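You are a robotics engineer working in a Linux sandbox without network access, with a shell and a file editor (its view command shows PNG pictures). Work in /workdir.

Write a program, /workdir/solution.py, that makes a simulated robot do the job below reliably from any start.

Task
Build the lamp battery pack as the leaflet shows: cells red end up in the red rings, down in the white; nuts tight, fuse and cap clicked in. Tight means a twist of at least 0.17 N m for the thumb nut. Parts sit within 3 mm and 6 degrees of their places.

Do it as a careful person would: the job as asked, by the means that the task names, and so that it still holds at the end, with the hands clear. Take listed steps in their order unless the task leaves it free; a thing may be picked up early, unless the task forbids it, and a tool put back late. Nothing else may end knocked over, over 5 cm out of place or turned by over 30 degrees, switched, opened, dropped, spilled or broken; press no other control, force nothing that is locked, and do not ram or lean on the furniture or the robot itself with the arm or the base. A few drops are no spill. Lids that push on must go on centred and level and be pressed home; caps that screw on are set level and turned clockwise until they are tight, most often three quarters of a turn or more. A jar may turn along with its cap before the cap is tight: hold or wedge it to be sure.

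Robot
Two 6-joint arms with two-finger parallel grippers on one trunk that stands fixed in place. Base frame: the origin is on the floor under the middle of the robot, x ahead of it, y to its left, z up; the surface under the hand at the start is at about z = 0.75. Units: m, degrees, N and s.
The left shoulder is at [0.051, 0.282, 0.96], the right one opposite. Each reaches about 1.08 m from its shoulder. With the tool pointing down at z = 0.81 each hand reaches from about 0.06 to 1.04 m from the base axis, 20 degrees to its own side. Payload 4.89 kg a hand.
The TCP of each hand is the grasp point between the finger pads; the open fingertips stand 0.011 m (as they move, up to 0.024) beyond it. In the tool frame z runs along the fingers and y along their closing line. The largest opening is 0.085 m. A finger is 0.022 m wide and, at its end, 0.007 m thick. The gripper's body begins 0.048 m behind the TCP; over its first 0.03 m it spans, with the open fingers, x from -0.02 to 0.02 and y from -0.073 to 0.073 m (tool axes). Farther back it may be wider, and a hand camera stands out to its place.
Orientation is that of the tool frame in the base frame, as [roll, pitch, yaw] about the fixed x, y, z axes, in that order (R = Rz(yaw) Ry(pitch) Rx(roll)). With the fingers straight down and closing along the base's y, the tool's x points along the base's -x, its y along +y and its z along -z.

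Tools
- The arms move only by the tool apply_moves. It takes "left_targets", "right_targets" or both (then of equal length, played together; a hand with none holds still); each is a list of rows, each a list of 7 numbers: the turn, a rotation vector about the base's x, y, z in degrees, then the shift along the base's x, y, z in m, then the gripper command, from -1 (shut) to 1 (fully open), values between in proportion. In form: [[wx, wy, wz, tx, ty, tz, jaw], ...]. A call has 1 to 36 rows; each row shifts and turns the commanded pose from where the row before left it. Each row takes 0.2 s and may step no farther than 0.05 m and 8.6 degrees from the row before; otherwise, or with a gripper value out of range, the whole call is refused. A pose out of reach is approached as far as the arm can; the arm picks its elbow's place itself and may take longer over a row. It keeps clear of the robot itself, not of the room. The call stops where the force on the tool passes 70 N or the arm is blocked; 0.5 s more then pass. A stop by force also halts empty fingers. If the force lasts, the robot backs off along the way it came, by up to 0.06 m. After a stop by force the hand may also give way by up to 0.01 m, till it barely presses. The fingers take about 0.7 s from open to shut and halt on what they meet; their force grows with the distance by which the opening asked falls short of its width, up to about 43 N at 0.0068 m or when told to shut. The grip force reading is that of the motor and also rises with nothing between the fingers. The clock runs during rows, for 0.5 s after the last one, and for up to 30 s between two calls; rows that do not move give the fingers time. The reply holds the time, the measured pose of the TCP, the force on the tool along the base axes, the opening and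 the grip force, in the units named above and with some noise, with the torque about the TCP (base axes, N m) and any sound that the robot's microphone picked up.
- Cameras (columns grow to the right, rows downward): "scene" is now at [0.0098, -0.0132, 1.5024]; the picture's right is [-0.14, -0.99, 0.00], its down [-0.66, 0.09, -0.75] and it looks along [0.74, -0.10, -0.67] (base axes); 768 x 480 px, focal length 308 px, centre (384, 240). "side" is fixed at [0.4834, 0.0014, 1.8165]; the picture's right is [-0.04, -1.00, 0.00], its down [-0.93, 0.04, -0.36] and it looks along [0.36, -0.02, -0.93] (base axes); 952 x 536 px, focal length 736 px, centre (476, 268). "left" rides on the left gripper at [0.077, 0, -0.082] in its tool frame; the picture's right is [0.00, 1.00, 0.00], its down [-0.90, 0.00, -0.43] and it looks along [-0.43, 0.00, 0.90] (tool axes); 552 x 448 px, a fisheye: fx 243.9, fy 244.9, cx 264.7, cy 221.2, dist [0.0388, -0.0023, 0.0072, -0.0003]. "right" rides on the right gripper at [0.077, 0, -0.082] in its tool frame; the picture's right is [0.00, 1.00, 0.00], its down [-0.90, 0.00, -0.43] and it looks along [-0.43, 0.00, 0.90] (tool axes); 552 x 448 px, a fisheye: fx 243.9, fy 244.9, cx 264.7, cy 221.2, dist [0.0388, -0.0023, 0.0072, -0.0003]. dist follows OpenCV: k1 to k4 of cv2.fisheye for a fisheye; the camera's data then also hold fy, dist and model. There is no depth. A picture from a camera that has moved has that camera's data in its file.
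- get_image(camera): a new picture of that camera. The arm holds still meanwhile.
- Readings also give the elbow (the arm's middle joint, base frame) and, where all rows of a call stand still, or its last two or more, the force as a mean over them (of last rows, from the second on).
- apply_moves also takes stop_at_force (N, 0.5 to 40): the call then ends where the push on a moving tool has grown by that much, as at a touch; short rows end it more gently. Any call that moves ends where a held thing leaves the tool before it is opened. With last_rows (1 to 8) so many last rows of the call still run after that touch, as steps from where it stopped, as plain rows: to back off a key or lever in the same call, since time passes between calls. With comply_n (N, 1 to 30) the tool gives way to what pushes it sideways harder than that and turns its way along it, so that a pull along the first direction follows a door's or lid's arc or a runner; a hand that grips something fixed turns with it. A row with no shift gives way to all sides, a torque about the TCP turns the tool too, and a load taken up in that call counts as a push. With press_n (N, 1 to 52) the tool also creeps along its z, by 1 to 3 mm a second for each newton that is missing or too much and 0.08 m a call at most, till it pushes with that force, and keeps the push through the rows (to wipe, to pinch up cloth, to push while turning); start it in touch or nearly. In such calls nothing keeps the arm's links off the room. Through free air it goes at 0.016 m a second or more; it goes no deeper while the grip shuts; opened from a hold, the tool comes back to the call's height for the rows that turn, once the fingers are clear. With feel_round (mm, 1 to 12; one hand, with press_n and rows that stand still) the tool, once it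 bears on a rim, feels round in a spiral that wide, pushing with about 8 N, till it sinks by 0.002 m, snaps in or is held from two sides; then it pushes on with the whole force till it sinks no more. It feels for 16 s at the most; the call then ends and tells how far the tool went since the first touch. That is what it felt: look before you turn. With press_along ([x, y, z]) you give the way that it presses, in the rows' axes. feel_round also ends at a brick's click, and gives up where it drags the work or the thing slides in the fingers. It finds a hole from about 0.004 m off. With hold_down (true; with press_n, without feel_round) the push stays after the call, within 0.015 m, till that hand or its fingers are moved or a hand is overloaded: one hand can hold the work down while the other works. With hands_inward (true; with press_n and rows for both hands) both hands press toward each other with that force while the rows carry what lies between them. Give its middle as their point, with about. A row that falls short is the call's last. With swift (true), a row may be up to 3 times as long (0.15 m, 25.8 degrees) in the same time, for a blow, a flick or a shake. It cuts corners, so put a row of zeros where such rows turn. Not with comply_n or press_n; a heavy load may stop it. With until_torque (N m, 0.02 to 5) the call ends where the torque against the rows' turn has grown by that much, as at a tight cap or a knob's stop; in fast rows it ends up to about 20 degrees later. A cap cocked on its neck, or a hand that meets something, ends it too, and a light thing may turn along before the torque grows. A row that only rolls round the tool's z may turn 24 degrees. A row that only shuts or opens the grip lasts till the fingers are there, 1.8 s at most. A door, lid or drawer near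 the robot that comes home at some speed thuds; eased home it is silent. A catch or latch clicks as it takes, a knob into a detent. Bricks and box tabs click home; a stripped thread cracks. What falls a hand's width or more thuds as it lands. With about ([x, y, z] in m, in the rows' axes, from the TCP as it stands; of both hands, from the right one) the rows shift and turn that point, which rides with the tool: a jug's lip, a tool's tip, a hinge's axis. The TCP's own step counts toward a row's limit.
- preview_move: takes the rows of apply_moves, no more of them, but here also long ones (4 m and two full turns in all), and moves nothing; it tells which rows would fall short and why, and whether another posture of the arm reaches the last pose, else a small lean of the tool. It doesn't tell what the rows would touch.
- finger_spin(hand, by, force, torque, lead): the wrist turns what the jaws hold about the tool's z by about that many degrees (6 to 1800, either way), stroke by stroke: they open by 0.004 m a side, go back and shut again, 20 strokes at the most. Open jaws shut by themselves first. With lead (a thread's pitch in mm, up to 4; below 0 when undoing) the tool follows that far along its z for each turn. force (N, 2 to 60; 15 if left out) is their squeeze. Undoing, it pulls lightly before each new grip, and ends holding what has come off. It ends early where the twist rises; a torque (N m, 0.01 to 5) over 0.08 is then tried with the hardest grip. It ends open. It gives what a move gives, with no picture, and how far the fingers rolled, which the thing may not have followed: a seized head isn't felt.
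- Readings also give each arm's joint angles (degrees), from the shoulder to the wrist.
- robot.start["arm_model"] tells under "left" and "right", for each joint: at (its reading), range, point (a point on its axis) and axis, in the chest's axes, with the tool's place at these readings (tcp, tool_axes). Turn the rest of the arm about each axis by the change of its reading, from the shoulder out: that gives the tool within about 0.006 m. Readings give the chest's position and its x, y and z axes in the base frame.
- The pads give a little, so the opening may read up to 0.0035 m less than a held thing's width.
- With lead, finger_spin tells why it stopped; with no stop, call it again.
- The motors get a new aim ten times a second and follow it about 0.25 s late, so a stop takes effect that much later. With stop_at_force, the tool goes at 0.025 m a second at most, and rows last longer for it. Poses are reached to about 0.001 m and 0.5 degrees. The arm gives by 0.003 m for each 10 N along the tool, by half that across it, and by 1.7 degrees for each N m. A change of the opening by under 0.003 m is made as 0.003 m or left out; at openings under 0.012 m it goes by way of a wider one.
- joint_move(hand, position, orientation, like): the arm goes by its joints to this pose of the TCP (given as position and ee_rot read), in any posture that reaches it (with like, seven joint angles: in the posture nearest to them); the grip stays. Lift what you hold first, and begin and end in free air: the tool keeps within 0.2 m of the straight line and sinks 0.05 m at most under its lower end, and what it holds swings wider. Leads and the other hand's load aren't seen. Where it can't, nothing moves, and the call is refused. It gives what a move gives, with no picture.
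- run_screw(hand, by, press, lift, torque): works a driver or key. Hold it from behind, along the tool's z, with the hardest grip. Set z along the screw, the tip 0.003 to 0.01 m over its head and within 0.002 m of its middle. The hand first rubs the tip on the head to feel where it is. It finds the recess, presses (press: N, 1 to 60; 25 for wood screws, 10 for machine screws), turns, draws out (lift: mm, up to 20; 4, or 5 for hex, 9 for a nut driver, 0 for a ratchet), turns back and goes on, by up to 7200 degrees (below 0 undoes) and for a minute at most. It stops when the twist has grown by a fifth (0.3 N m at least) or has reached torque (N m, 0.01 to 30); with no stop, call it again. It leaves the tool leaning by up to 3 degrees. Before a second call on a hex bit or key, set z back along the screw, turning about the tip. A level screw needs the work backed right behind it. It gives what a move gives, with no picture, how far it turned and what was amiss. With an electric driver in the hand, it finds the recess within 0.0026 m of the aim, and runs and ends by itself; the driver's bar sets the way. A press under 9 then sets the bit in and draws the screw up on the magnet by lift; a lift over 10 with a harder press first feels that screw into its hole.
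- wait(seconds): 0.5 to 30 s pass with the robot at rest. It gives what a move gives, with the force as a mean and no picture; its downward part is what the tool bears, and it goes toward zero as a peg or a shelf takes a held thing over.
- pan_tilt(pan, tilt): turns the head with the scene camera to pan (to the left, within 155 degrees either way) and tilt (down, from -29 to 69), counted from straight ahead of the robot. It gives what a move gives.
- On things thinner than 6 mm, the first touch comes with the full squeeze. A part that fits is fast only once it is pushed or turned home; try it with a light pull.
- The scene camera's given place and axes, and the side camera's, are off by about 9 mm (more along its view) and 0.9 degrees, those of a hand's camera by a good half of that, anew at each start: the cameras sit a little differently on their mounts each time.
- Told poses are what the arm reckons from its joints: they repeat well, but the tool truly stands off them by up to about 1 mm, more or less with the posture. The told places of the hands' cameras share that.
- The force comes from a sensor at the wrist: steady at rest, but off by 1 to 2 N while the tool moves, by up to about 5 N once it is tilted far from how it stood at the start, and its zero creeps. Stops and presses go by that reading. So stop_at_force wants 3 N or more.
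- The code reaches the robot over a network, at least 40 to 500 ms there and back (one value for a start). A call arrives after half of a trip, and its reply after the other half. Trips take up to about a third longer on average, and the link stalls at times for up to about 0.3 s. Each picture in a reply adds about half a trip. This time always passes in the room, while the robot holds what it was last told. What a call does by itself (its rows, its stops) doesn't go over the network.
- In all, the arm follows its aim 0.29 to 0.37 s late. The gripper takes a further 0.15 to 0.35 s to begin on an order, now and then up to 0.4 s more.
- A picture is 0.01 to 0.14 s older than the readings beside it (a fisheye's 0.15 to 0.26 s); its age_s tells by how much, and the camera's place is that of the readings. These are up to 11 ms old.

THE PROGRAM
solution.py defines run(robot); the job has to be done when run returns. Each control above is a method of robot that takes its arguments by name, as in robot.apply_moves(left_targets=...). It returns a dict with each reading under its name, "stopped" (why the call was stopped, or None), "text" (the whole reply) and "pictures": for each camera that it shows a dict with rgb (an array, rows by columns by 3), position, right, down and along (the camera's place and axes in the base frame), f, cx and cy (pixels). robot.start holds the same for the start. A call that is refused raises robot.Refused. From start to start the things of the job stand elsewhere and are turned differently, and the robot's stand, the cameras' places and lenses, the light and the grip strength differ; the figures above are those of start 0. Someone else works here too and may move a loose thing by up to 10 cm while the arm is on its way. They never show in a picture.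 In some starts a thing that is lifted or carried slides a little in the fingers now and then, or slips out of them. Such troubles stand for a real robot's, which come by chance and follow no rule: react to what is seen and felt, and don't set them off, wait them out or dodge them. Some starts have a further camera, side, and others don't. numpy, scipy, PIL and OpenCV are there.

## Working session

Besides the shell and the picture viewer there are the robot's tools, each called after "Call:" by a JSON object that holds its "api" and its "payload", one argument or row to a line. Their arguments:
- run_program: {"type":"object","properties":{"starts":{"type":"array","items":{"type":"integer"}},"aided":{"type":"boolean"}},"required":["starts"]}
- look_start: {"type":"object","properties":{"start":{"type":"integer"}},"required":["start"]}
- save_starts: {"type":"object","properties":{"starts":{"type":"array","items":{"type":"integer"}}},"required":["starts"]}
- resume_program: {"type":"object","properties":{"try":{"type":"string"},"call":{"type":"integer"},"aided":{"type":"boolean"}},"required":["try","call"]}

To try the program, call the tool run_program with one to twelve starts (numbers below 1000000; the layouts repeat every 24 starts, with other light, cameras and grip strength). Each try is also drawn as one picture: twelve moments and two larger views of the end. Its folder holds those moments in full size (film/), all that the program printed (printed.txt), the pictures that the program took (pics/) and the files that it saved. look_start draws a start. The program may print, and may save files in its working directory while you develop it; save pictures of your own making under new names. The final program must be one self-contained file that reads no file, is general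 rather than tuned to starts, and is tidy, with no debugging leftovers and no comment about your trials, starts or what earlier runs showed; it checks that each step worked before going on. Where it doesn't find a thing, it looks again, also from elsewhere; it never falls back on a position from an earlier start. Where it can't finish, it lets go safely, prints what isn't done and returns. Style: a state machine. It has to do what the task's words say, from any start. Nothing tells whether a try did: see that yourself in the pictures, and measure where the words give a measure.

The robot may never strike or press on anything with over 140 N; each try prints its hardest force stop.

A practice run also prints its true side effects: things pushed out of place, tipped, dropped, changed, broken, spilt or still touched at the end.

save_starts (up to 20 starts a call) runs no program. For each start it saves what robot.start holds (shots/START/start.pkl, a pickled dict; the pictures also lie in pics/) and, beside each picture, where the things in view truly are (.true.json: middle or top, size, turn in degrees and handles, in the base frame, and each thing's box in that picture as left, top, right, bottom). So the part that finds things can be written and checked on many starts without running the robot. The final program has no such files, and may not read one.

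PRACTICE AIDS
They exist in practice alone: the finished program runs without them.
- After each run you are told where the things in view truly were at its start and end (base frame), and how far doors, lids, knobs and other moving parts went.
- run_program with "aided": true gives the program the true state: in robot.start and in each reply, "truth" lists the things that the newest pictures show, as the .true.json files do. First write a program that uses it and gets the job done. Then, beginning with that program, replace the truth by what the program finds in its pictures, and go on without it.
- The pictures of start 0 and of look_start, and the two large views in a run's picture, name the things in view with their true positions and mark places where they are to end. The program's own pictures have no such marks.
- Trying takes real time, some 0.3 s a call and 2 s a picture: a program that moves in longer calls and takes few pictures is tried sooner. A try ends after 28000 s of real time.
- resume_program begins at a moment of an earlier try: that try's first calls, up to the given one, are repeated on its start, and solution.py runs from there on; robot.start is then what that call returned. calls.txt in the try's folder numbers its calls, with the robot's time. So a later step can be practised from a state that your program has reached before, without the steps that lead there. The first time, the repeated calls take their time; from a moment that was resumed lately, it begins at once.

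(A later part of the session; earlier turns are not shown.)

```bash
cd /workdir && cat src/47_find.py src/50_hand.py
```

```text
# --------------------------------------------------------------------------- finding parts

VOXEL = 4 * MM
WHOLE_TABLE = (np.array([-0.42, -0.6, TABLE_LEVEL + 3 * MM]), np.array([0.32, 0.6, 0.085]))
WEIGHTS = {"black": 0.6, "white": 0.15, "steel": 0.6, "": 0.0}


def evidence(part, views, others):
    """How much of the pictures a part explains: a sum over its pixels, and the share of its main paint that is met."""
    own, total, met = part.solids(), 0.0, []
    for view in views:
        hull = view.project(transform(part.T, part.kind.skin))
        low, high = hull.min(0), hull.max(0)
        step = max(1.0, (high - low).max() / 40)
        pixels = np.mgrid[low[0]:high[0]:step, low[1]:high[1]:step].reshape(2, -1).T
        pixels = pixels[view.frames(pixels)]
        if len(pixels):
            index = cast(own + list(others) + view.gripper(2 * MM), view.eye, view.rays(pixels))[1]
            for k, solid in enumerate(own):
                suits = view.suits(solid.paint, pixels[index == k])
                total += WEIGHTS.get(solid.paint, 1.0) * (2 * suits - 1).sum() * step ** 2
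                if k == 0 and len(suits) > 12:
                    met.append(suits.mean())
    return total, np.mean(met or 0)


def climb(score, positions, rotations, shift, lean, rounds=5, brood=360):
    """The pose with the best score, by random steps that shrink from round to round."""
    random = np.random.default_rng(0)
    for scale in 0.6 ** np.arange(rounds):
        parents = np.arange(brood) % len(positions)
        fresh = (np.arange(brood) >= len(positions))[:, None] * scale
        positions = positions[parents] + random.normal(size=(brood, 3)) * shift * fresh
        rotations = Rotation.from_rotvec(random.normal(size=(brood, 3)) * lean * fresh, True).as_matrix() @ rotations[parents]
        best = np.argsort(-score(positions, rotations))[:12]
        positions, rotations = positions[best], rotations[best]
    return pose(positions[0], rotations[0])


def scattered(cloud, positions, rotations):
    """A cloud of points at each of many poses."""
    return cloud @ rotations.transpose(0, 2, 1) + positions[:, None]


def guesses(kind, centre, views):
    """Poses that fill a kind's paint about a point: standing and lying, flat and askew, either way up."""
    main = kind.main
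    cloud = Solid(pose(), main.half, main.round).skin(main.half.max() / 2.5)
    shift = main.half.max() / 4 * np.array([1, 1, 0.6])
    ground = BOARD_LEVEL if (np.abs(centre[:2]) < FIXTURES[1].half[:2] - kind.radius).all() else TABLE_LEVEL

    def score(positions, rotations):
        points = scattered(cloud, positions, rotations).astype(np.float32)
        sunk = np.maximum(ground - points[..., 2].min(1), 0)
        return np.mean([view.suits(main.paint, view.project(points)).mean(1) for view in views], 0) - 30 * sunk

    for attitude in (UPRIGHT, LYING, SIDEWAYS)[:1 + kind.topples * (2 - main.round)]:
        rotations = np.array([turn(EZ, yaw) @ attitude for yaw in range(0, 180, 15)])
        poses = [climb(score, np.tile(centre, (12, 1)), rotations, shift, (0, 0, 10))]
        if kind.topples:
            poses.append(climb(score, poses[0][None, :3, 3], poses[0][None, :3, :3], shift / 3, 20))
        if kind is FUSE:   # its body is nearly square
            poses.append(pose(poses[0][:3, 3], turn(EZ, 90) @ poses[0][:3, :3]))
        for T, flip in itertools.product(poses, (UPRIGHT, INVERTED)[:1 + kind.topples]):
            yield Part(kind, T @ pose(rotation=flip) @ inverse(main.T))


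def refit(part, views, others, shift):
    """Fits a resting part, which counts as flat unless leaning suits the pictures clearly better."""
    flat, askew = Part(part.kind, part.levelled()), Part(part.kind, part.T)
    met = fit(flat, views, others, shift, (0.3, 0.3, 2 * shift)) if part.lean < 20 else 0.0
    part.T = flat.T if part.lean < 20 else part.T
    if met < 0.9:
        leaning = [fit(askew, views, others, shift, 15, reaches) for reaches in ((6, 4), (4, 3, 2))][-1]
        if leaning > met + 0.07:
            part.T, met = askew.T, leaning
    return met


def identify(kinds, centre, views, others):
    """The part that best accounts for a patch of paint about a point, or None."""
    views = sorted((v for v in views if v.sees(centre[None], others)[0]), key=lambda v: np.linalg.norm(v.eye - centre))[:7]
    verdicts = []
    for kind in kinds if len(views) > 1 else ():
        weighed = [(*evidence(part, views, others), part) for part in guesses(kind, centre, views)]
        parts = [part for _, painted, part in sorted(weighed, key=lambda entry: -entry[0]) if painted > 0.25]
        flat, askew = [p for p in parts if p.lean < 1], [p for p in parts if p.lean >= 1]
        for part in flat[:2 if kind.main.round else 4] + askew[:2]:
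            outlined = fit(part, views, others, 6, (0.3, 0.3, 12) if part in flat else 15)
            total, painted = evidence(part, views, others)
            sunk = clearance(part.skin(), FIXTURES[:2]) < -4 * MM or clearance(part.position[None], others) < 0
            if painted * outlined > 0.2 and outlined > 0.35 and total > 0 and not sunk:
                verdicts.append((total * outlined * (1 if part in flat else 0.85) * (1 + 0.03 * part.axis[2]), part))
    if not verdicts:
        return None
    part = max(verdicts, key=lambda verdict: verdict[0])[1]
    return part if refit(part, views, others, 4) > 0.42 else None


def discover(wanted, views, others, region=WHOLE_TABLE):
    """Finds loose parts in a region. Wanted is a list of kinds, one entry for each part that is looked for."""
    wanted, others, found = list(wanted), list(others), []
    voxels = np.mgrid[tuple(slice(a, b, VOXEL) for a, b in zip(*region))].astype(np.float32)
    shape, voxels = voxels.shape[1:], voxels.reshape(3, -1).T
    paints = list(dict.fromkeys(kind.main.paint for kind in KINDS if kind in wanted))
    votes, framed = np.zeros((len(paints), len(voxels)), np.float32), np.zeros(len(voxels), np.float32)
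    for view in views:
        near = np.flatnonzero(np.linalg.norm(voxels - view.eye, axis=1) < 0.45)
        pixels = view.project(voxels[near])
        inside = view.frames(pixels)
        near, (columns, rows) = near[inside], pixels[inside].round().astype(int).T
        framed[near] += 1
        for tally, paint in zip(votes, paints):
            tally[near] += view.tint(paint)[rows, columns] / 255

    for tally, paint in zip(votes, paints):
        likely = np.flatnonzero(tally > np.maximum(1.5, 0.3 * framed))
        likely = likely[np.min([s.distance(voxels[likely]) for s in others], 0) > (5 * MM if paint == "knob" else MM)]
        if not len(likely):
            continue
        seen = np.array([view.sees(voxels[likely], others) for view in views])
        suits = np.array([view.suits(paint, view.project(voxels[likely])) for view in views])
        filled = np.zeros(len(voxels), np.float32)
        filled[likely] = ramp((suits * seen).sum(0) / (seen.sum(0) + 1), 0.35, 0.85)
        failures = 0
        while failures < 6 and (kinds := [k for k in KINDS if k in wanted and k.main.paint == paint]):
            size = min(kind.main.half.max() for kind in kinds)
            dense = ndimage.gaussian_filter(filled.reshape(shape), 0.4 * size / VOXEL, mode="constant").ravel()
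            if filled.max() < 0.2:
                break
            centre = voxels[dense.argmax()].astype(float)
            part = identify(kinds, centre, views, others)
            spent = np.linalg.norm(voxels[likely] - centre, axis=1) < (0.5 if part else 1.3) * size
            if part:
                spent |= np.min([s.distance(voxels[likely]) for s in part.solids()], 0) < 2 * VOXEL
                wanted.remove(part.kind)
                others += part.solids()
                found.append(part)
            failures += part is None
            filled[likely[spent]] = 0
    return found


def find_leaflet(views, others):
    """The leaflet that leans behind the board, known by its white lower margin over the table; or None."""
    face = LEAFLET.main.T[:3, :3]
    along, up = np.linspace(-0.2, 0.2, 21), np.linspace(0.015, 0.075, 5)
    inner, outer = (np.array([(0, y, 5 * MM + inset) for y in along] + [(0, s * (0.21 - inset), z) for s in (1, -1) for z in up]) @ face.T
                    for inset in (4 * MM, -5 * MM))
    views = [view for view in views if view.eye[0] > -0.12]

    def score(positions, rotations):
        total = 0
        for view, (cloud, sign) in itertools.product(views, ((inner, 1), (outer, -1))):
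            pixels = view.project(scattered(cloud, positions, rotations))
            total += sign * (view.suits("white", pixels) * view.frames(pixels)).sum(1)
        return total

    grid = np.array(list(itertools.product(np.arange(0.17, 0.26, 0.012), np.arange(-0.3, 0.3, 0.012), [TABLE_LEVEL])))
    leaflet = Part(LEAFLET, climb(score, grid, np.tile(UPRIGHT, (len(grid), 1, 1)), (0.01, 0.01, 0), (0, 0, 5), 6, 600))
    outlined = fit(leaflet, views, others, (5, 5, 1), (0.1, 3, 2), (8, 5, 3))
    return leaflet if outlined > 0.25 else None


# --------------------------------------------------------------------------- moving

FINGER_MARGIN, BODY_MARGIN, ARM_MARGIN = 0.4 * MM, 3 * MM, 70 * MM
ROW_SHIFT, ROW_TURN, ROWS_PER_CALL = 0.04, 8.0, 36
PRESSES = (18, 32, 50)


class Setback(Exception):
    """A step did not go as planned."""


class Link:
    """The robot and its newest readings."""

    def __init__(self, robot):
        self.robot = robot
        self.readings = robot.start
        self.sounds = ""

    def call(self, control, **arguments):
        try:
            reply = getattr(self.robot, control)(**arguments)
        except self.robot.Refused as refusal:
            raise Setback(f"{control} was refused: {refusal}") from None
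        if "left_position" in reply:
            self.readings = reply
            self.sounds += "".join(line for line in reply["text"].splitlines() if line.startswith("heard"))
        return reply

    @property
    def clicked(self):
        return "snap" in self.sounds or "click" in self.sounds


def between(A, B, shift=ROW_SHIFT):
    """Poses along the straight way from A (left out) to B."""
    spin = rotation_vector(B[:3, :3] @ A[:3, :3].T)
    way, angle = B[:3, 3] - A[:3, 3], np.linalg.norm(spin)
    count = max(1, math.ceil(max(np.linalg.norm(way) / shift, angle / ROW_TURN)))
    return [pose(A[:3, 3] + way * t, turn(unit(spin), angle * t) @ A[:3, :3]) for t in np.arange(1, count + 1) / count]


class Hand:
    """One arm with its gripper and camera. Poses are in the jig's frame."""

    def __init__(self, link, side):
        self.link, self.side, self.sign = link, side, SIDES[side]
        self.kinematics = Kinematics(side, link.readings["chest position"])
        self.jig = pose((0.8, 0, TABLE_HEIGHT - TABLE_LEVEL))   # the jig's frame, as this arm reckons it
        self.mount = pose()     # the camera's true frame in its told frame
        self.grey = np.full(3, 110.0)   # the camera's reading of a grey as light as the holder
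        self.asked = min(self.opening, FULL_OPENING)
        self.load = None        # the part that is held
        self.grip = None        # its pose in the tool's frame
        self.pinched = 0.0      # the opening at which it was taken

    def reading(self, name):
        return self.link.readings[f"{self.side}_{name}"]

    @property
    def opening(self):
        return self.reading("gripper_width")

    @property
    def told(self):
        return pose(self.reading("position"), Rotation.from_euler("xyz", self.reading("ee_rot"), True).as_matrix())

    @property
    def T(self):
        return inverse(self.jig) @ self.told

    @property
    def emptied(self):
        return self.opening < self.pinched - max(MM, 0.2 * self.pinched)

    @property
    def shoulder(self):
        return transform(inverse(self.jig), self.kinematics.base * self.kinematics.mirror)

    def joints(self, T):
        return self.kinematics.solve(self.jig @ T)

    def homeward(self, point):
        """The level direction from a point towards this arm's shoulder."""
        return unit((self.shoulder - point) * (1, 1, 0))

    def room(self, T, opening, solids, load=None):
        """How much room beyond the margins the arm has at a pose; below zero where it has none."""
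        q = self.joints(T)
        if q is None:
            return -1.0
        fingers, body = gripper_points(round(opening / MM))
        spine = transform(inverse(self.jig), self.kinematics.forward(q)[1])
        tests = [(transform(T, fingers), FINGER_MARGIN), (transform(T, body), BODY_MARGIN), (spine, ARM_MARGIN)]
        if load is not None:
            tests.append((transform(T, load), 0))
        least = 1.0
        for points, margin in tests:
            least = min(least, clearance(points, solids, margin + 0.03) - margin)
            if least < 0:
                break
        return least

    def follow(self, poses, rest=0, **options):
        """Goes through the poses, a row each, and rests for some rows; returns the last reply."""
        jaw = 2 * self.asked / FULL_OPENING - 1
        told = [self.told] + [self.jig @ T for T in poses]
        rows = [[*rotation_vector(B[:3, :3] @ A[:3, :3].T), *(B[:3, 3] - A[:3, 3]), jaw] for A, B in zip(told, told[1:])]
        rows = np.array(rows + [[0] * 6 + [jaw]] * rest, float).tolist()
        for first in range(0, len(rows), ROWS_PER_CALL):
            reply = self.link.call("apply_moves", **{f"{self.side}_targets": rows[first:first + ROWS_PER_CALL]}, **options)
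            if reply["stopped"]:
                break
        return reply

    def go(self, poses):
        stopped = self.follow(poses, rest=1)["stopped"]
        self.check_load()
        if stopped:
            raise Setback(stopped)

    def set_opening(self, opening):
        self.asked = float(np.clip(opening, 0, FULL_OPENING))
        return self.follow([], rest=1)

    def slide(self, T, shift=0.015):
        """Goes straight to a pose through free air."""
        self.go(between(self.T, T, shift))

    def home_in(self, T):
        """Goes to a pose nearby, unless the step is finer than the arm resolves."""
        distance, angle = mismatch(self.T, T)
        if distance > 0.6 * MM or angle > 0.4:
            self.slide(T)

    def rise(self, height):
        T = shifted(self.T, height * EZ)
        self.slide(T, 8 * MM)
        if self.T[2, 3] < T[2, 3] - 3 * MM:   # the first part of the way only eased a push
            self.slide(T, 8 * MM)

    def lower(self, T, step=4 * MM, force=5):
        """Goes straight towards a pose until it touches something; returns the height that is then left."""
        self.follow(between(self.T, T, step), stop_at_force=force)
        self.check_load()
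        return self.T[2, 3] - T[2, 3]

    def push_down(self, force, **options):
        """Presses straight down; returns why the robot ended the push early, if it did."""
        return self.follow([], 6, press_n=force, press_along=[0.0, 0.0, -1.0], **options)["stopped"] or ""

    def press_home(self):
        """Presses ever harder until a click is heard, then eases off."""
        for force in PRESSES:
            if not self.link.clicked:
                self.push_down(force)
        self.push_down(2)

    def check_load(self):
        """Keeps the held part's pose up to date, and objects if it has left the fingers."""
        if self.load is not None:
            self.load.T = self.T @ self.grip
            if self.emptied:
                raise Setback(f"the {self.load.kind.name} has left the {self.side} hand")

    def look(self):
        return View(self, self.link.call("get_image", camera=self.side)["pictures"][self.side])

    def sweep(self, A, B):
        """Poses from A (left out) to B along which all the joints turn evenly."""
        first, last = self.kinematics.joints(self.jig @ A), self.joints(B)
        if first is None or last is None:
            return None
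        back, count = inverse(self.jig), math.ceil(np.abs(last - first).max() / ROW_TURN) + 1
        poses = [A]
        for t in np.arange(1, count + 1) / count:
            poses += between(poses[-1], back @ self.kinematics.forward(first + (last - first) * t)[0])
        return poses[1:]

    def route(self, A, B, opening, solids, load=None):
        """A free way between two poses: up, across and down, if possible above all loose parts. None if there is none."""
        heights = max(A[2, 3], B[2, 3]) + np.array([0, 0.02, 0.04, 0.06, 0.08, 0.1, 0.12, 0.14])
        if np.linalg.norm((B - A)[:2, 3]) > 0.03:
            points = gripper_points(round(opening / MM))[0] if load is None else load
            safe = TALLEST - min((points @ T[2, :3]).min() for T in (A, B))
            heights = sorted(heights, key=lambda height: (height < safe, abs(height - safe)))
        for height, slant in itertools.product(heights, (0, 0.5, 1.2)):
            ends = [shifted(T, (height - T[2, 3]) * (EZ + slant * self.homeward(T[:3, 3]))) for T in (A, B)]
            across = self.sweep(*ends)
            if across is None:
                continue
            up, down = between(A, ends[0], 0.02), between(ends[1], B, 0.02)
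            spare = [min(10 * MM, self.room(T, opening, solids, load) - MM) for T in (A, B)]
            fine = [T for a, b in zip(ends[:1] + across, across) for T in between(a, b, 0.02)]
            if all(self.room(T, opening, solids, load) >= least
                   for leg, least in ((up, spare[0]), (down, spare[1]), (fine, min(spare))) for T in leg):
                return up + up[-1:] + across + across[-1:] + down
        return None

    def travel(self, T, solids, opening=None):
        """Goes to a pose by a free way, opening or shutting empty fingers as it goes."""
        load = None if self.load is None else transform(self.grip, self.load.kind.skin)
        way = self.route(self.T, T, max(self.opening, opening or 0), solids, load)
        if way is None:
            raise Setback(f"no free way for the {self.side} hand")
        if opening is not None:
            self.asked = opening
        self.go(way + way[-1:])

    def viewpoint(self, point, yaw, tilt, distance, solids):
        """A pose from which the camera sees a point, drawn towards the shoulder as far as need be."""
        R = tool_rotation(yaw, tilt)
        for back in np.arange(0, 0.2, 0.02):
            T = pose(point - distance * R[:, 2] + back * self.homeward(point), R)
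            if self.joints(shifted(T, (EZ - self.homeward(point)) * 0.008)) is not None \
                    and self.room(T, FULL_OPENING, solids) > 0.012:
                return T
        return None
```

```bash
cd /workdir && cat src/60_plan.py dev/tail.py
```

```text
# --------------------------------------------------------------------------- planning

TIP_MARGIN, STEEPEST_TILT = 1.2 * MM, 62
HOVER = 0.045


class Holds:
    """All the ways to pinch a kind of part: the tool's poses in the part's frame, and what each costs."""

    def __init__(self, kind):
        tilts = np.arange(-180, 180, 7.5) if kind.topples else np.arange(-45, 46, 7.5)
        batches = [self.batch(kind, handle, tilt) for handle in kind.handles for tilt in tilts]
        self.rotations, self.widths, self.corners = (np.array([b[k] for b in batches]) for k in range(3))
        self.places, self.costs = (np.concatenate([b[k] for b in batches]) for k in (3, 4))
        self.turn = np.repeat(np.arange(len(batches)), [len(b[4]) for b in batches])
        self.family = 1000 * self.turn + np.round(self.places[:, 2] / (6 * MM)).astype(int)

    @staticmethod
    def batch(kind, handle, tilt):
        """The holds with one orientation of the tool, the pads shifted over the handle."""
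        R, span, width = tool_rotation(0, tilt), 0 if handle.round else handle.half[0], 2 * handle.half[1]
        step = max(0.6 * MM, handle.half[2] / 22)
        across, along = (np.arange(step / 2 - h, h + 1e-9, step) if h else np.zeros(1) for h in (span, handle.half[2]))
        x, _, z = (np.array([(u, 0, v) for u in across for v in along]) @ R).T
        xs = np.arange(-(n := int((x.max() + PAD_HALF_WIDTH) / (1.5 * MM))), n + 1) * 1.5 * MM
        zs = np.arange(z.min(), z.max() + 0.012, step)
        beside, behind = xs[:, None] - x, zs[:, None] - z
        within_x, within_z = 1.0 * (np.abs(beside) < PAD_HALF_WIDTH), 1.0 * ((behind > 0) & (behind < 0.036))
        count = within_x @ within_z.T + 1e-9
        contact = count * step if handle.round else np.sqrt(2 * count) * step
        off_centre, depth = np.abs((beside * within_x) @ within_z.T) / count, within_x @ (behind * within_z).T / count
        cost = 3 * ramp(contact, 0.02, 0) + 60 * off_centre + 50 * np.abs(depth - 0.01)
        i, j = np.nonzero(contact > 3.5 * MM)
        R, reach = handle.T[:3, :3] @ R, fingertip_reach(width)
        places = handle.T[:3, 3] + np.outer(xs[i], R[:, 0]) + np.outer(zs[j] - reach, R[:, 2])
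        corners = np.array([(a * PAD_HALF_WIDTH, b * (width / 2 + 0.012), reach) for a in (1, -1) for b in (1, -1)]) @ R.T
        floor = -1 if kind.topples else handle.bounds[0][2] + TIP_MARGIN
        free = places[:, 2] + corners[:, 2].min() > floor
        return R, width, corners, places[free], cost[i, j][free]

    def costs_at(self, T, floor, tilt_weight):
        """What each hold costs for a part at pose T; infinite where the fingers would meet the floor."""
        up = T[2, :3]
        tilts = np.degrees(np.arccos(np.clip(-self.rotations[:, :, 2] @ up, -1, 1)))
        costs = np.where(tilts < STEEPEST_TILT, tilt_weight * (tilts / 45) ** 2, np.inf)[self.turn]
        lowest = T[2, 3] + self.places @ up + (self.corners @ up).min(1)[self.turn]
        return np.where(lowest > floor + TIP_MARGIN, costs, np.inf)


holds_of = functools.cache(Holds)


@dataclass
class Site:
    """Poses of a part that serve equally, the level of the floor round them and the lift that they call for."""
    poses: list
    floor: float
    rise: float = HOVER

    def by_attitude(self):
        groups = {}
        for T in self.poses:
            groups.setdefault(tuple(np.round(T[2, :3] * 4).astype(int)), []).append(T)
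        return groups.values()


@dataclass
class Transfer:
    """One hand takes a part from its start to its goal, a seat or a resting place."""
    cost: float
    hand: Hand
    part: Part
    start: np.ndarray
    goal: np.ndarray
    hold: np.ndarray    # the tool's pose in the part's frame
    width: float

    @property
    def opening(self):
        return opening_for(self.width)


def opening_for(width):
    return max(width + 0.01, 0.014)


def stance(hand, tools, opening, solids, rise=HOVER):
    """The cost and the index of the best of some tool poses; the cost is infinite if none will do."""
    ranked, best = [], (np.inf, None)
    for k, T in enumerate(tools):
        q = hand.joints(T)
        if q is not None and hand.joints(shifted(T, rise * EZ - 4 * MM * hand.homeward(T[:3, 3]))) is not None:
            ranked.append((0.4 * (q[5] / 170) ** 2 + 0.3 * ramp(q[2], 35, 12), k))
    for cost, k in sorted(ranked):
        if cost >= best[0]:
            break
        room = hand.room(tools[k], opening, solids)
        if room >= 0:
            best = min(best, (cost + 0.6 * ramp(room, 4 * MM, 0), k))
    return best


class Planner:
    """Finds transfers among the given obstacles. Chance varies its choices after a setback."""

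    def __init__(self, hands, obstacles, chance=0.0, seed=0):
        self.hands, self.obstacles, self.chance = hands, obstacles, chance
        self.random = np.random.default_rng(seed)

    def transfer(self, part, start, goal):
        """The cheapest transfer between two sites, or None."""
        holds, solids = holds_of(part.kind), self.obstacles(part)
        whims = self.chance * self.random.random(len(holds.rotations))[holds.turn]
        options, best = [], None
        for starts in start.by_attitude():
            picking = holds.costs + whims + holds.costs_at(starts[0], start.floor, 0.4)
            for goals in goal.by_attitude() if np.isfinite(picking).any() else ():
                costs = picking + holds.costs_at(goals[0], goal.floor, 1.0)
                usable = np.flatnonzero(np.isfinite(costs))
                usable = usable[np.argsort(costs[usable])]
                firsts = usable[np.unique(holds.family[usable], return_index=True)[1]]
                options += [(costs[k], k, starts, goals) for k in firsts]
        for cost, k, starts, goals in sorted(options, key=lambda option: option[0]):
            hold, width = pose(holds.places[k], holds.rotations[holds.turn[k]]), holds.widths[holds.turn[k]]
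            for hand in self.hands:
                total, chosen = cost, []
                for poses, rise in ((starts, start.rise), (goals, goal.rise)):
                    if total < (best.cost - 0.05 if best else np.inf):
                        extra, index = stance(hand, [T @ hold for T in poses], opening_for(width), solids, rise)
                        total += extra
                        chosen += [poses[index]] if index is not None else []
                if len(chosen) == 2 and (best is None or total < best.cost):
                    best = Transfer(total, hand, part, *chosen, hold, width)
        return best

    def origin(self, part):
        """The site where a part lies."""
        drop = cast(self.obstacles(part), part.position, -EZ[None])[0][0]
        return Site(part.equivalents(), max(TABLE_LEVEL, part.position[2] - drop))

    def resting_places(self, part):
        """Sites on the free table in front of the board, one for each attitude in which the part rests."""
        middle = np.mean([hand.shoulder for hand in self.hands], 0)[1]
        back = FIXTURES[1].bounds[0][0] - max(0.075, part.kind.radius + 0.02)
        solids = self.obstacles(part)[2:]
        spots = [np.array([back - x, middle + y, TABLE_LEVEL]) for x in (0, 0.04) for y in np.arange(-0.2, 0.21, 0.04)]
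        spot = max(spots, key=lambda s: clearance(s[None], solids, 0.07 + part.kind.radius) - 0.05 * abs(s[1] - middle) + 0.02 * s[0])
        for attitude in part.kind.rests:
            place = spot - EZ * (part.kind.skin @ attitude[2]).min()
            yield Site([pose(place, R @ attitude) for R in ALL_TURNS], TABLE_LEVEL)

    def widened(self, part, site):
        """A site together with all that the part's symmetry adds to it."""
        poses = {}
        for T in site.poses:
            poses.update({np.round(S[:3, :3] + 2, 2).tobytes(): S for S in Part(part.kind, T).equivalents()})
        return Site(list(poses.values()), site.floor)

    def direct(self, part, goal):
        return self.transfer(part, self.origin(part), goal)

    def roundabout(self, part, goal):
        """The first leg of the cheapest way to a goal that leads over a resting place, or None."""
        origin, legs = self.origin(part), []
        for rest in self.resting_places(part):
            anyhow = self.widened(part, rest)
            second = self.transfer(part, anyhow, goal)
            if second:
                first, toll = self.transfer(part, origin, self.widened(part, Site([second.start], rest.floor))), 0
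                if first is None and np.linalg.norm((part.position - rest.poses[0][:3, 3])[:2]) > 0.03:
                    first, toll = self.transfer(part, origin, anyhow), 3
                if first:
                    first.cost += second.cost + toll + 1.5 * (first.goal[2, 2] < -0.9)
                    legs.append(first)
        return min(legs, key=lambda leg: leg.cost, default=None)

    def aside(self, part):
        """A transfer to a resting place, or None."""
        legs = [self.direct(part, self.widened(part, rest)) for rest in self.resting_places(part)]
        return min(filter(None, legs), key=lambda leg: leg.cost, default=None)


# ---------------- development hooks (not part of the final program)
import os, pickle, time, traceback, re
_KN={k.name:k for k in KINDS+(HOLDER,)}
_TN={CELL:'battery cell',CIRCUIT:'circuit board',PLATE:'contact plate',COVER:'pack cover',FUSE:'plug fuse',NUT:'thumb nut',CAP:'socket cap',HOLDER:'cell holder'}
_MAXSB,_MAXT=5,2000
class _D: quiet=False; sb=0; t0=0; n=0; job=None; state=''; t=0; y0=None; truth=[]; log=None
np.set_printoptions(precision=1,suppress=True,linewidth=200)
def _w(*a): print(*a,file=_D.log,flush=True)
def _mid(p):
    k=p.kind.skin; return transform(p.T,(k.min(0)+k.max(0))/2)
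def _err(p):
    L=[t for t in _D.truth if t['name']==_TN[p.kind]]
    if not L or _D.y0 is None: return ''
    c=[np.array(t['centre'])-[0.84,_D.y0,0.788] for t in L]; k=int(np.argmin([np.linalg.norm(x-_mid(p)) for x in c]))
    return f"err {(_mid(p)-c[k])*1e3} truetilt {L[k]['tilt']} yaw {L[k]['yaw']}"
def _snap(J):
    return dict(hands=[(h.side,h.jig,h.mount,h.grey,h.asked,None if h.load is None else J.loose.index(h.load),h.grip) for h in J.hands],holder=J.holder.T,loose=[(p.kind.name,p.T) for p in J.loose],
      seats=[None if s.part is None else s.part.T for s in J.seats],fast=[s.fast for s in J.seats],backdrop=[(s.T,s.half,s.round,s.paint) for s in J.backdrop],state=_D.state,n=_D.n,y0=_D.y0,
      part=J.loose.index(J.transfer.part) if J.transfer and J.transfer.part in J.loose else None)
def _restore(J,S):
    J.holder.T=S['holder']; J.loose=[Part(_KN[n],T) for n,T in S['loose']]; J.backdrop=[Solid(*b) for b in S['backdrop']]; J.uncalibrated=[]
    for h,(_,jig,mount,grey,asked,load,grip) in zip(J.hands,S['hands']):
        h.jig,h.mount,h.grey,h.asked,h.grip=jig,mount,grey,asked,grip; h.load=None if load is None else J.loose[load]
    for s,T in zip(J.seats,S['seats']): s.part=None if T is None else Part(s.kind,T)
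    for s,f in zip(J.seats,S.get('fast',[])): s.fast=f
_call=Link.call
def _logged(self,control,**k):
    _D.n+=1
    try: r=_call(self,control,**k)
    except Setback as e: _w(_D.n,control,'REFUSED',e); raise
    if r.get('truth') is not None and control=='get_image': _D.truth=r['truth']
    if control=='get_image': _D.pic=r['pictures'][k['camera']]; return r
    _D.t=r.get('time_s',_D.t); side=k.get('hand') or [x for x in k if x.endswith('_targets')][0][:-8]; h=[h for h in _D.job.hands if h.side==side][0]
    opts={a.replace('stop_at_force','sf'):b for a,b in k.items() if not a.endswith('_targets') and a!='press_along'}
    if control=='finger_spin': _w('keys',{a:b for a,b in r.items() if not re.match(r'(time_s|left_|right_|chest|head|elbow|truth|text|pictures)',a)},'torque',h.reading('torque'))
    extra=[re.sub(r'stopped in row (\d+) \(\w+ hand\): the force on the tool changed.*',r'TOUCH \1',l).replace(' tool went since the first touch','').replace('; the commanded pose is now the measured one','')[:150] for l in r['text'].split('\n') if not re.match(r"(time_s|left_|right_|chest|head|elbow|truth)",l) and l.strip() and "joints allow" not in l]
    _w(f"  {_D.n} t{_D.t:.0f} {side[0]} rows{len(k.get(side+'_targets',[]))}",opts or '',h.T[:3,3]*1e3,'F',np.array(h.reading('wrist_force')),f"w{h.opening*1e3:.1f}",extra or '')
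    return r
Link.call=_logged
_look=Hand.look
def _looked(self):
    v=_look(self); pic=dict(_D.pic); pic['rgb']=cv2.imencode('.png',pic['rgb'])[1]
    pickle.dump(dict(pic=pic,told=v.tool,w=v.opening,cam=self.side,snap=_snap(_D.job),truth=_D.truth),open(f'v{_D.n:04d}.pkl','wb')); _w(f'  {_D.n} look'); return v
Hand.look=_looked
_fit=fit
def fit(part,*a,**k):
    T=part.T; m=_fit(part,*a,**k)
    if _D.state not in('survey','search','calibrate') and not _D.quiet: _w(f'      fit {part.kind.name} met {m:.2f}',part.position*1e3,'moved',(part.position-T[:3,3])*1e3,rotation_vector(part.T[:3,:3]@T[:3,:3].T),_err(part))
    return m
_track=track
def track(part,view,others,*a,**k):
    _D.quiet=True; T=_track(part,view,others,*a,**k); _D.quiet=False; q=Part(part.kind,T)
    _w(f'      track {part.kind.name} sup {support(part,view,others)}>{support(q,view,others)}',q.position*1e3,'moved',(q.position-part.position)*1e3,rotation_vector(T[:3,:3]@part.T[:3,:3].T),_err(q)); return T
def _wrap(name):
    f=getattr(Job,name)
    def g(self):
        _D.state=name; t=time.process_time()
        if name=='choose': pickle.dump(_snap(self),open(f's{_D.n:04d}.pkl','wb'))
        _w(f'== {name} at call {_D.n} t{_D.t:.0f}')
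        try: nxt=f(self)
        except Setback as e:
            _w('!! SETBACK',e); _D.sb+=1
            if _D.sb>_MAXSB: raise RuntimeError('dev: too many setbacks')
            raise
        if _D.t-_D.t0>_MAXT: raise RuntimeError('dev: too long')
        if name=='choose' and nxt.__name__=='approach':
            t=self.transfer; _w(f'   PLAN {t.part.kind.name} {t.hand.side}',t.start[:3,3]*1e3,'->',t.goal[:3,3]*1e3,'seat' if self.seat else 'rest',f'cost {t.cost:.1f} tilts',[round(angle_between((T@t.hold)[:3,2],-EZ)) for T in (t.start,t.goal)],'camera',round(heading((t.goal@t.hold)[:3,0])),'hold',t.hold[:3,3]*1e3)
        if name in('survey','search'): _w('   missing',[k.name for k in self.missing])
        return nxt
    g.__name__=name; setattr(Job,name,g)
for _n in 'calibrate survey search choose approach grasp carry set_down insert release press tighten verify recover finish stow inspect'.split():
    if hasattr(Job,_n): _wrap(_n)
def run(robot):
    _D.log=open('dev.log','w'); J=_D.job=Job(robot)
    P=[t for t in robot.start.get('truth',[]) if t['name']=='contact plate']
    if P: _D.y0=P[0]['centre'][1]+0.22
    if robot.start['time_s']>5:
        S=pickle.load(open(open('/workdir/dev/resume.txt').read().strip(),'rb')); _restore(J,S); _D.n=S['n']; _D.t=_D.t0=robot.start['time_s']; _D.y0=S['y0']; Job.calibrate=Job.choose
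    try: J.run()
    except Exception: _w(traceback.format_exc()); print(traceback.format_exc()[-300:])
    _w('cpu',time.process_time())
```

```bash
cd /workdir && cat src/70_job.py
```

```text
# --------------------------------------------------------------------------- the job

# Viewpoints for the left hand, mirrored for the right: x, y of the point looked at; yaw, tilt, distance.
FIRST_LOOKS = [(0.68, 0.1), (0.74, -0.05), (0.62, 0.25)]
HOLDER_TOUR = [(0, 0, 0, 0, 0.16), (0, 0, 50, 0, 0.12), (0, 0, 110, 0, 0.12), (0, 0, 90, -30, 0.14),
               (0, 0, -45, 25, 0.14), (0, 0, -80, 0, 0.12), (0, 0, -150, 0, 0.12)]
TABLE_TOUR = [(-0.17, 0.1, -40, 0, 0.2), (-0.17, 0.34, 30, 0, 0.2), (0, 0.4, 80, 5, 0.2), (0.04, 0.36, -70, 0, 0.2),
              (0.17, 0.3, 10, 30, 0.2), (0.06, 0.22, 0, 10, 0.2), (0.2, 0.12, -20, 35, 0.2)]
UNKNOWN_THINGS = box((-430, 170), 1220, (TABLE_LEVEL / MM, TALLEST / MM))
ANY_LEAFLET = box(20, 1220, (0, 302)).moved(pose((0.185, 0, TABLE_LEVEL), turn(EY, 30)))
NUT_TORQUE, NUT_PITCH = 0.3, 1.0
MOST_SETBACKS, MOST_ROUNDS, MOST_SEARCHES = 10, 30, 3   # for each part


class Job:
    """The state machine. Each state is a method that returns the next state."""

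    def __init__(self, robot):
        self.link = Link(robot)
        self.hands = [Hand(self.link, side) for side in SIDES]
        self.uncalibrated = list(self.hands)
        self.steps = leaflet_steps()
        self.seats = [seat for step in self.steps for seat in step]
        self.holder = Part(HOLDER, pose())
        self.backdrop = [ANY_LEAFLET]
        self.loose, self.views = [], []
        self.hand = self.hands[0]   # the hand at work
        self.transfer = None
        self.seat = None            # the seat that is worked on; None on the way to a resting place
        self.last_seen = None       # where a missing part was last known to be
        self.setbacks = self.rounds = self.searches = self.progress = 0

    def run(self):
        state = self.calibrate
        while state:
            try:
                state = state()
            except Setback as setback:
                print(f"Setback in {state.__name__}: {setback}")
                self.setbacks += 1
                state = self.recover if self.setbacks <= MOST_SETBACKS else self.finish

    # ---- what is known

    @property
    def pack(self):
        return [self.holder] + [seat.part for seat in self.seats if seat.part]

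    @property
    def missing(self):
        known = [part.kind for part in self.loose + self.pack]
        return [kind for kind in KINDS for _ in range(kind.count - known.count(kind))]

    def obstacles(self, *but):
        parts = [part for part in self.pack + self.loose if part not in but]
        return FIXTURES + self.backdrop + [solid for part in parts for solid in part.solids()]

    def planner(self, *ignored):
        return Planner(self.hands, lambda part: self.obstacles(part, *ignored), min(1.5, 0.5 * self.setbacks), self.setbacks)

    def in_seat(self, seat, height=0.0):
        """A part as it would stand in a seat, or some way above it."""
        base = next(part for part in self.pack if part.kind is seat.base)
        return Part(seat.kind, shifted(base.T @ seat.home, height * base.axis))

    def goal_pose(self, height):
        """The tool's pose that holds the load at some height above its seat or its resting place."""
        goal = self.transfer.goal
        goal = self.in_seat(self.seat, height).nearest(goal) if self.seat else shifted(goal, height * EZ)
        return goal @ inverse(self.hand.grip)

    def lose(self, part):
        self.loose = [other for other in self.loose if other is not part]
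        for seat in self.seats:
            seat.part = None if seat.part is part else seat.part
        self.last_seen = part.position

    def cross_check(self, views):
        """Strikes out the loose parts that these pictures show to be gone."""
        for part in self.loose:
            others = self.obstacles(part)
            near = [v for v in views if np.linalg.norm(v.eye - part.position) < 0.3 and v.sees(part.skin(), others).mean() > 0.5]
            if len(near) > 1 and max(evidence(part, [view], others)[1] for view in near) < 0.15:
                self.lose(part)

    def locate_pack(self, view):
        """Measures the pack, which has some play in its rails; under the cover the studs show where the holder is."""
        usual, upset, moving = ((1.2, 1.2, 0.5), (0.05, 0.05, 0.8)), ((6, 6, 2), (2, 1, 3)), self.pack
        for anchor in [part for part in self.pack if part.kind is COVER] + [self.holder]:
            change = track(anchor, view, self.obstacles(anchor), usual, upset) @ inverse(anchor.T)
            for part in moving:
                part.T = change @ part.T
            upset, moving = None, [part for part in moving if part.kind not in (COVER, CAP)]

    def locate_load(self, view):
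        """Measures the held part, which may have slid or turned between the pads."""
        hand, part = self.hand, self.hand.load
        twist = 1.0 if part.kind is COVER else 0.3
        usual, upset = ((0.6, 0.15, 0.4), (0.3, 0.7, twist)), ((3, 0.15, 3), (0.3, 8, 4 * twist))
        edge_on = part.kind is CIRCUIT
        part.T = track(part, view, self.obstacles(part), usual, None if edge_on else upset, hand.T[:3, :3])
        hand.grip = inverse(hand.T) @ part.T

    # ---- moves that several states share

    def park(self, hand):
        T = inverse(hand.jig) @ pose((0.4, 0.5 * hand.sign, 1.08), tool_rotation(0))
        if mismatch(hand.T, T)[0] > 0.03:
            hand.travel(T, self.obstacles())

    def take_turn(self, hand):
        """Makes a hand the one at work, and takes the other out of its way."""
        self.hand = hand
        for other in self.hands:
            if other is not hand:
                self.park(other)

    def tour(self, hand, stops):
        """Pictures from some viewpoints, of which those out of reach are left out."""
        self.take_turn(hand)
        views = []
        for x, y, yaw, tilt, distance in stops:
            point = np.array([x, y * hand.sign, BOARD_LEVEL if x or y else 0])
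            T = hand.viewpoint(point, yaw * hand.sign, tilt, distance, self.obstacles() + [UNKNOWN_THINGS])
            if T is not None:
                if hand.T[2, 3] < 0.11:
                    hand.travel(shifted(hand.T, (0.13 - hand.T[2, 3]) * (EZ + 0.3 * hand.homeward(hand.T[:3, 3]))), self.obstacles())
                hand.travel(T, self.obstacles() + [UNKNOWN_THINGS], FULL_OPENING)
                views.append(hand.look())
        return views

    def align(self, height):
        """Measures the load and the pack in one picture, and brings the load over its seat."""
        hand, seat = self.hand, self.seat
        view = hand.look()
        self.locate_load(view)
        self.locate_pack(view)
        if hand.room(self.goal_pose(seat.engaged - MM), hand.opening, self.obstacles(hand.load)) < -2 * MM:
            raise Setback(f"the {seat.kind.name} can't be fitted as it now lies in the fingers")
        hand.home_in(self.goal_pose(height))

    def enter(self, radius):
        """Lowers the load into its seat, feeling round for the hole where it meets the rim; tells whether it is in."""
        hand, seat = self.hand, self.seat
        hand.lower(self.goal_pose(seat.short - 3 * MM), 1.5 * MM)
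        touched, held = hand.T, False
        if touched[2, 3] - self.goal_pose(0)[2, 3] > seat.engaged:
            held = "two sides" in hand.push_down(10, feel_round=radius)
            hand.check_load()
        if seat.kind in SNAPPING and self.link.clicked:
            return True
        beside = np.linalg.norm((hand.T - touched)[:2, 3]) > (radius + 2) * MM
        return not beside and (hand.T[2, 3] - self.goal_pose(0)[2, 3] < seat.engaged or held and seat.kind in SNAPPING)

    def come_above(self, tool_sets, opening):
        """Brings a hand above one of the tool poses, from the earliest set that a hand can reach, and returns that pose."""
        for tools, hand in itertools.product(tool_sets, sorted(self.hands, key=lambda hand: hand is not self.hand)):
            k = stance(hand, tools, opening, self.obstacles(self.seat.part), 0.03)[1]
            if k is not None:
                self.take_turn(hand)
                hand.travel(shifted(tools[k], 0.03 * EZ), self.obstacles(), opening)
                before = self.in_seat(self.seat).position
                self.locate_pack(hand.look())
                return shifted(tools[k], self.in_seat(self.seat).position - before)
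        raise Setback(f"no hand reaches the {self.seat.kind.name}")

    # ---- the states

    def calibrate(self):
        """Finds the holder with a hand's camera, calibrates the camera on it and looks over that side of the table."""
        hand = self.uncalibrated[0]
        self.take_turn(hand)
        for x, y in FIRST_LOOKS:
            T = inverse(hand.jig) @ pose((x, y * hand.sign, 0.98), tool_rotation(0, 10))
            hand.travel(T, self.obstacles() + [UNKNOWN_THINGS], FULL_OPENING)
            if find_holder(hand.look()):
                break
        else:
            raise Setback("the holder is not in sight")
        views = self.tour(hand, [(x, y, yaw + 12 * self.setbacks, *rest) for x, y, yaw, *rest in HOLDER_TOUR])
        if not calibrate(hand, views):
            raise Setback(f"the {hand.side} camera's pictures of the holder disagree")
        self.views += views + self.tour(hand, TABLE_TOUR)
        self.uncalibrated.remove(hand)
        return self.calibrate if self.uncalibrated else self.survey

    def survey(self):
        """Finds the leaflet and all the loose parts in pictures of the whole table."""
        views, self.views, self.loose = self.views, [], []
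        if self.backdrop[0] is ANY_LEAFLET and (leaflet := find_leaflet(views, FIXTURES + self.holder.solids())):
            self.backdrop = leaflet.solids()
        self.loose = discover(self.missing, views, self.obstacles())
        return self.choose

    def search(self):
        """Looks for missing parts: first about the place where one was last seen, then everywhere."""
        if self.last_seen is None:
            self.searches += 1
            shift, self.views = 0.04 * (self.searches - 2), []
            for hand in self.hands:
                stops = [(x + shift, y + shift, yaw + 20 * self.searches, *rest) for x, y, yaw, *rest in TABLE_TOUR]
                self.views += self.tour(hand, HOLDER_TOUR[::3] + stops)
            return self.survey
        spot, self.last_seen = self.last_seen, None
        hand = min(self.hands, key=lambda hand: np.linalg.norm(hand.shoulder - spot))
        outward, tilt = heading(-hand.homeward(spot)) * hand.sign, 30 * ramp(spot[0], -0.05, 0.2)
        views = self.tour(hand, [(spot[0], spot[1] * hand.sign + 1e-6, outward + yaw, tilt + more, 0.19)
                                 for yaw, more in ((-100, -tilt), (-45, 10), (0, 0), (45, 10), (100, -tilt))])
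        self.cross_check(views)
        self.last_seen = None
        region = np.clip([spot - (0.16, 0.16, 1), spot + (0.16, 0.16, 1)], *WHOLE_TABLE)
        self.loose += discover(self.missing, views, self.obstacles(), region)
        return self.choose

    def choose(self):
        """Decides what comes next in the leaflet's first unfinished step."""
        done = sum(seat.done for seat in self.seats)
        if done > self.progress:
            self.progress, self.setbacks, self.rounds = done, 0, 0
        self.rounds += 1
        seats = next(filter(None, ([seat for seat in step if not seat.done] for step in self.steps)), None)
        if seats is None or self.rounds > MOST_ROUNDS:
            return self.finish
        if not self.missing:
            self.searches = 0
        elif self.searches < MOST_SEARCHES:
            return self.search
        kind = seats[0].kind
        parts = sorted((part for part in self.loose if part.kind is kind), key=lambda part: np.linalg.norm(part.position))
        for self.seat in seats:
            if self.seat.part:
                return self.tighten if kind is NUT else self.press
            for part in parts:   # one that was in doubt may have been found in its seat after all
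                distance, angle = mismatch(part.T, self.in_seat(self.seat).nearest(part.T))
                if distance < self.seat.engaged and angle < 12:
                    self.loose.remove(part)
                    self.seat.part = part
                    return self.choose
        if not parts:
            print(f"No {kind.name} was found.")
            return self.finish
        homes = [self.in_seat(seat, seat.short) for seat in seats]
        self.transfer = self.plan(parts, Site([T for home in homes for T in home.equivalents()], seats[0].rim, seats[0].rise - seats[0].short))
        self.seat = next((seat for seat, home in zip(seats, homes) if mismatch(home.T, self.transfer.goal)[0] < MM), None)
        self.transfer.part.T = self.transfer.start
        return self.approach

    def plan(self, parts, goal):
        """A transfer that brings one of the parts to the goal, or nearer to it, or clears the way for that."""
        planner = self.planner()
        for upset in range(3):   # the parts that need the least turning over come first
            batch = [part for part in parts if round(1 - part.axis @ goal.poses[0][:3, 2]) == upset]
            for way, part in itertools.product((planner.direct, planner.roundabout), batch):
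                if transfer := way(part, goal):
                    return transfer
        for part in parts:
            def nearness(other):
                return clearance(np.array([part.position, goal.poses[0][:3, 3]]), other.solids(), 1) - other.kind.radius

            for other in sorted((other for other in self.loose if other is not part), key=nearness)[:3]:
                without = self.planner(other)
                if (without.direct(part, goal) or without.roundabout(part, goal)) and (transfer := planner.aside(other)):
                    return transfer
        raise Setback(f"no way to fit a {parts[0].kind.name}")

    def approach(self):
        """Measures the part from two sides, ending right above it."""
        transfer = self.transfer
        hand, part, solids = transfer.hand, transfer.part, self.obstacles()
        self.take_turn(hand)
        hover = shifted(part.T @ transfer.hold, HOVER * EZ)
        rolled = (shifted(hover, up * EZ) @ pose(rotation=turn(EZ, sign * roll))
                  for roll in (85, 60, 40) for up in (0.01, 0.03) for sign in (1, -1))
        views = []
        for T in [*itertools.islice((T for T in rolled if hand.room(T, transfer.opening, solids) > 0.012), 1), hover]:
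            hand.travel(T, solids, transfer.opening)
            views.append(hand.look())
        self.cross_check(views)
        others = self.obstacles(part)
        if refit(part, views, others, 3) < 0.4 or fit(Part(part.kind, part.T), views[-1:], others, 1, 1) < 0.25:
            self.lose(part)
        distance, angle = mismatch(part.T, transfer.start)
        if self.missing and self.searches < MOST_SEARCHES or part not in self.loose or distance > 4 * MM or angle > 6:
            raise Setback(f"things are not where they were round the {part.kind.name}")
        self.views = views
        return self.grasp

    def grasp(self):
        """Lowers the fingers round the part, looks once more, shuts them and lifts it clear."""
        transfer, hand, part = self.transfer, self.hand, self.transfer.part
        hand.home_in(shifted(part.T @ transfer.hold, HOVER * EZ))
        left = hand.lower(part.T @ transfer.hold)
        if left > 3 * MM:
            self.lose(part)
            raise Setback(f"the fingers met something on their way down to the {part.kind.name}")
        view = hand.look()
        if fit(Part(part.kind, part.T), [view], self.obstacles(part), 1, 1) < 0.25:
            self.lose(part)
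            raise Setback(f"the {part.kind.name} is not between the fingers")
        fit(part, self.views + [view], self.obstacles(part), 1, (0.3, 0.3, 1) if part.lean < 2 else 2, (3, 2))
        target = part.T @ transfer.hold
        hand.home_in(shifted(target, max(0, hand.T[2, 3] - target[2, 3]) * EZ) if left > MM else target)

        hand.set_opening(0)
        if abs(hand.opening - transfer.width) > min(2.5 * MM, 0.7 * transfer.width):
            hand.set_opening(transfer.opening)
            self.lose(part)
            raise Setback(f"the fingers missed the {part.kind.name}")
        hand.load, hand.pinched, hand.grip = part, hand.opening, squared(inverse(hand.T) @ part.T, transfer.hold)
        hand.rise(0.035)
        return self.carry

    def carry(self):
        """Takes the load to a place above its goal."""
        self.locate_load(self.hand.look())
        self.hand.travel(self.goal_pose(self.seat.rise if self.seat else 0.02), self.obstacles(self.hand.load))
        return self.insert if self.seat else self.set_down

    def set_down(self):
        """Lowers the load onto its resting place until the table bears it."""
        self.locate_load(self.hand.look())
        self.hand.home_in(self.goal_pose(10 * MM))
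        self.hand.lower(self.goal_pose(-5 * MM), 1.2 * MM, 3.5)
        return self.release

    def insert(self):
        """Brings the load into its seat, and presses a snapping part home."""
        hand, seat = self.hand, self.seat
        self.link.sounds = ""
        for radius in (2, 3, 4, 5):
            self.align(seat.rise)
            if hand.lower(self.goal_pose(seat.lead + 6 * MM)) < 2 * MM:
                self.align(seat.lead + 4 * MM)
                if self.enter(radius):
                    if seat.kind in SNAPPING and not self.link.clicked:
                        hand.press_home()
                    return self.release
            hand.rise(self.goal_pose(seat.rise)[2, 3] - hand.T[2, 3])
        raise Setback(f"the {seat.kind.name} does not go into its seat")

    def release(self):
        """Opens the fingers and draws them off upwards."""
        hand, part, seat = self.hand, self.hand.load, self.seat
        hand.load = None
        hand.set_opening(self.transfer.opening)
        if seat:
            self.loose.remove(part)
            seat.part, seat.fast = part, self.link.clicked if part.kind in SNAPPING else part.kind is not NUT
        hand.rise(0.03)
        return self.verify if seat else self.choose

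    def verify(self):
        """Checks in a picture that the part is in its seat."""
        seat, part, view = self.seat, self.seat.part, self.hand.look()
        self.locate_pack(view)
        leeway = 0 if seat.fast else seat.engaged / 2
        part.T = expected = self.in_seat(seat, leeway).nearest(part.T)
        met = fit(part, [view], self.obstacles(part), (1, 1, 1 + leeway / MM), 1.5)
        if met < 0.25 or mismatch(part.T, expected)[0] > 2.5 * MM + leeway:
            self.lose(part)
            raise Setback(f"the {part.kind.name} is not seen in its seat")
        part.T = expected
        return self.choose

    def press(self):
        """Presses the fuse or the cap with shut fingertips until it clicks."""
        seat = self.seat
        top = self.in_seat(seat).position + seat.kind.skin[:, 2].max() * EZ
        T = self.come_above(([pose(top + aside * R[:, 0] - fingertip_reach(0) * R[:, 2], R)
                              for R in (tool_rotation(yaw, tilt) for yaw in range(0, 360, 30))]
                             for tilt in (0, 8, 16) for aside in (0, 6 * MM, -6 * MM)), 0.0)
        self.link.sounds = ""
        self.hand.home_in(shifted(T, 0.015 * EZ))
        self.hand.lower(shifted(T, -3 * MM * EZ), 2 * MM)
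        self.hand.press_home()
        seat.fast = self.link.clicked or abs(self.hand.T[2, 3] - T[2, 3]) < 2 * MM
        self.hand.rise(0.035)
        return self.verify

    def tighten(self):
        """Spins a nut down its stud until it is tight. That may ease the other nut, which is then tried again."""
        seat, width = self.seat, 2 * NUT.main.half[0]
        tcp = self.in_seat(seat).position + (fingertip_reach(width) - 2 * MM) * EZ
        T = self.come_above([[pose(tcp, tool_rotation(yaw)) for yaw in range(0, 360, 30)]], opening_for(width))
        hand, rolled = self.hand, 0.0
        hand.home_in(shifted(T, 0.025 * EZ))
        if hand.lower(T) < 3 * MM:
            for _ in range(6):
                reply = self.link.call("finger_spin", hand=hand.side, by=1800, torque=NUT_TORQUE, lead=NUT_PITCH)
                rolled += float(reply.get("fingers rolled", 400))
                hand.asked = opening_for(width)
                if reply["stopped"]:
                    seat.fast = "torque asked for" in reply["stopped"]
                    break
                hand.home_in(shifted(hand.T, (T - hand.T)[2, 3] * EZ))
        hand.set_opening(opening_for(width))
        hand.rise(0.03)
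        if not seat.fast:
            self.lose(seat.part)
            raise Setback("the thumb nut does not get tight")
        for other in self.seats:
            if other.kind is NUT and other is not seat and rolled > 360:
                other.fast = False
        return self.verify

    def recover(self):
        """Takes stock after a setback: a part that has fallen is looked for, one that is still held is put down."""
        hand = self.hand
        if self.uncalibrated:
            return self.calibrate
        if hand.load is not None:
            hand.follow([], rest=3)
            if not hand.emptied:
                return self.stow
            self.lose(hand.load)
            hand.load = None
        if hand.room(hand.T, hand.opening, self.obstacles()) < 5 * MM or hand.T[2, 3] < 0.04:
            hand.rise(0.04)
        return self.choose

    def stow(self):
        """Carries a load that can't be fitted as it is held to a resting place, or back to where it was taken."""
        transfer, hand, part, planner = self.transfer, self.hand, self.hand.load, self.planner()
        hand.rise(0.03)
        transfer.goal, self.seat = transfer.start, None
        for rest in planner.resting_places(part):
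            poses = [T for T in planner.widened(part, rest).poses if angle_between((T @ inverse(hand.grip))[:3, 2], -EZ) < STEEPEST_TILT]
            k = stance(hand, [shifted(T, 2 * MM * EZ) @ inverse(hand.grip) for T in poses], transfer.opening, self.obstacles(part))[1]
            if k is not None:
                transfer.goal = poses[k]
                break
        return self.carry

    def finish(self):
        """Lets go of what is still held, takes the hands clear and reports."""
        for hand in sorted(self.hands, key=lambda hand: hand is not self.hand):
            try:
                if hand.load is not None:
                    hand.load = None
                    hand.lower(shifted(hand.T, (TABLE_LEVEL - hand.T[2, 3]) * EZ))
                    hand.set_opening(opening_for(hand.pinched))
                    hand.rise(0.05)
                self.park(hand)
            except Setback as setback:
                print(f"The {hand.side} hand stays where it is: {setback}")
        undone = [seat.kind.name for seat in self.seats if not seat.done]
        print("Not done: " + ", ".join(undone) if undone else "The pack is complete.")


def squared(grip, hold):
    """A part's pose in the tool's frame once the shutting pads have centred and squared its handle."""
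    grip = pose(grip[:3, 3], swing(grip[:3, :3] @ hold[:3, 1], EY) @ grip[:3, :3])
    return shifted(grip, -transform(grip, hold[:3, 3])[1] * EY)


def run(robot):
    Job(robot).run()
```

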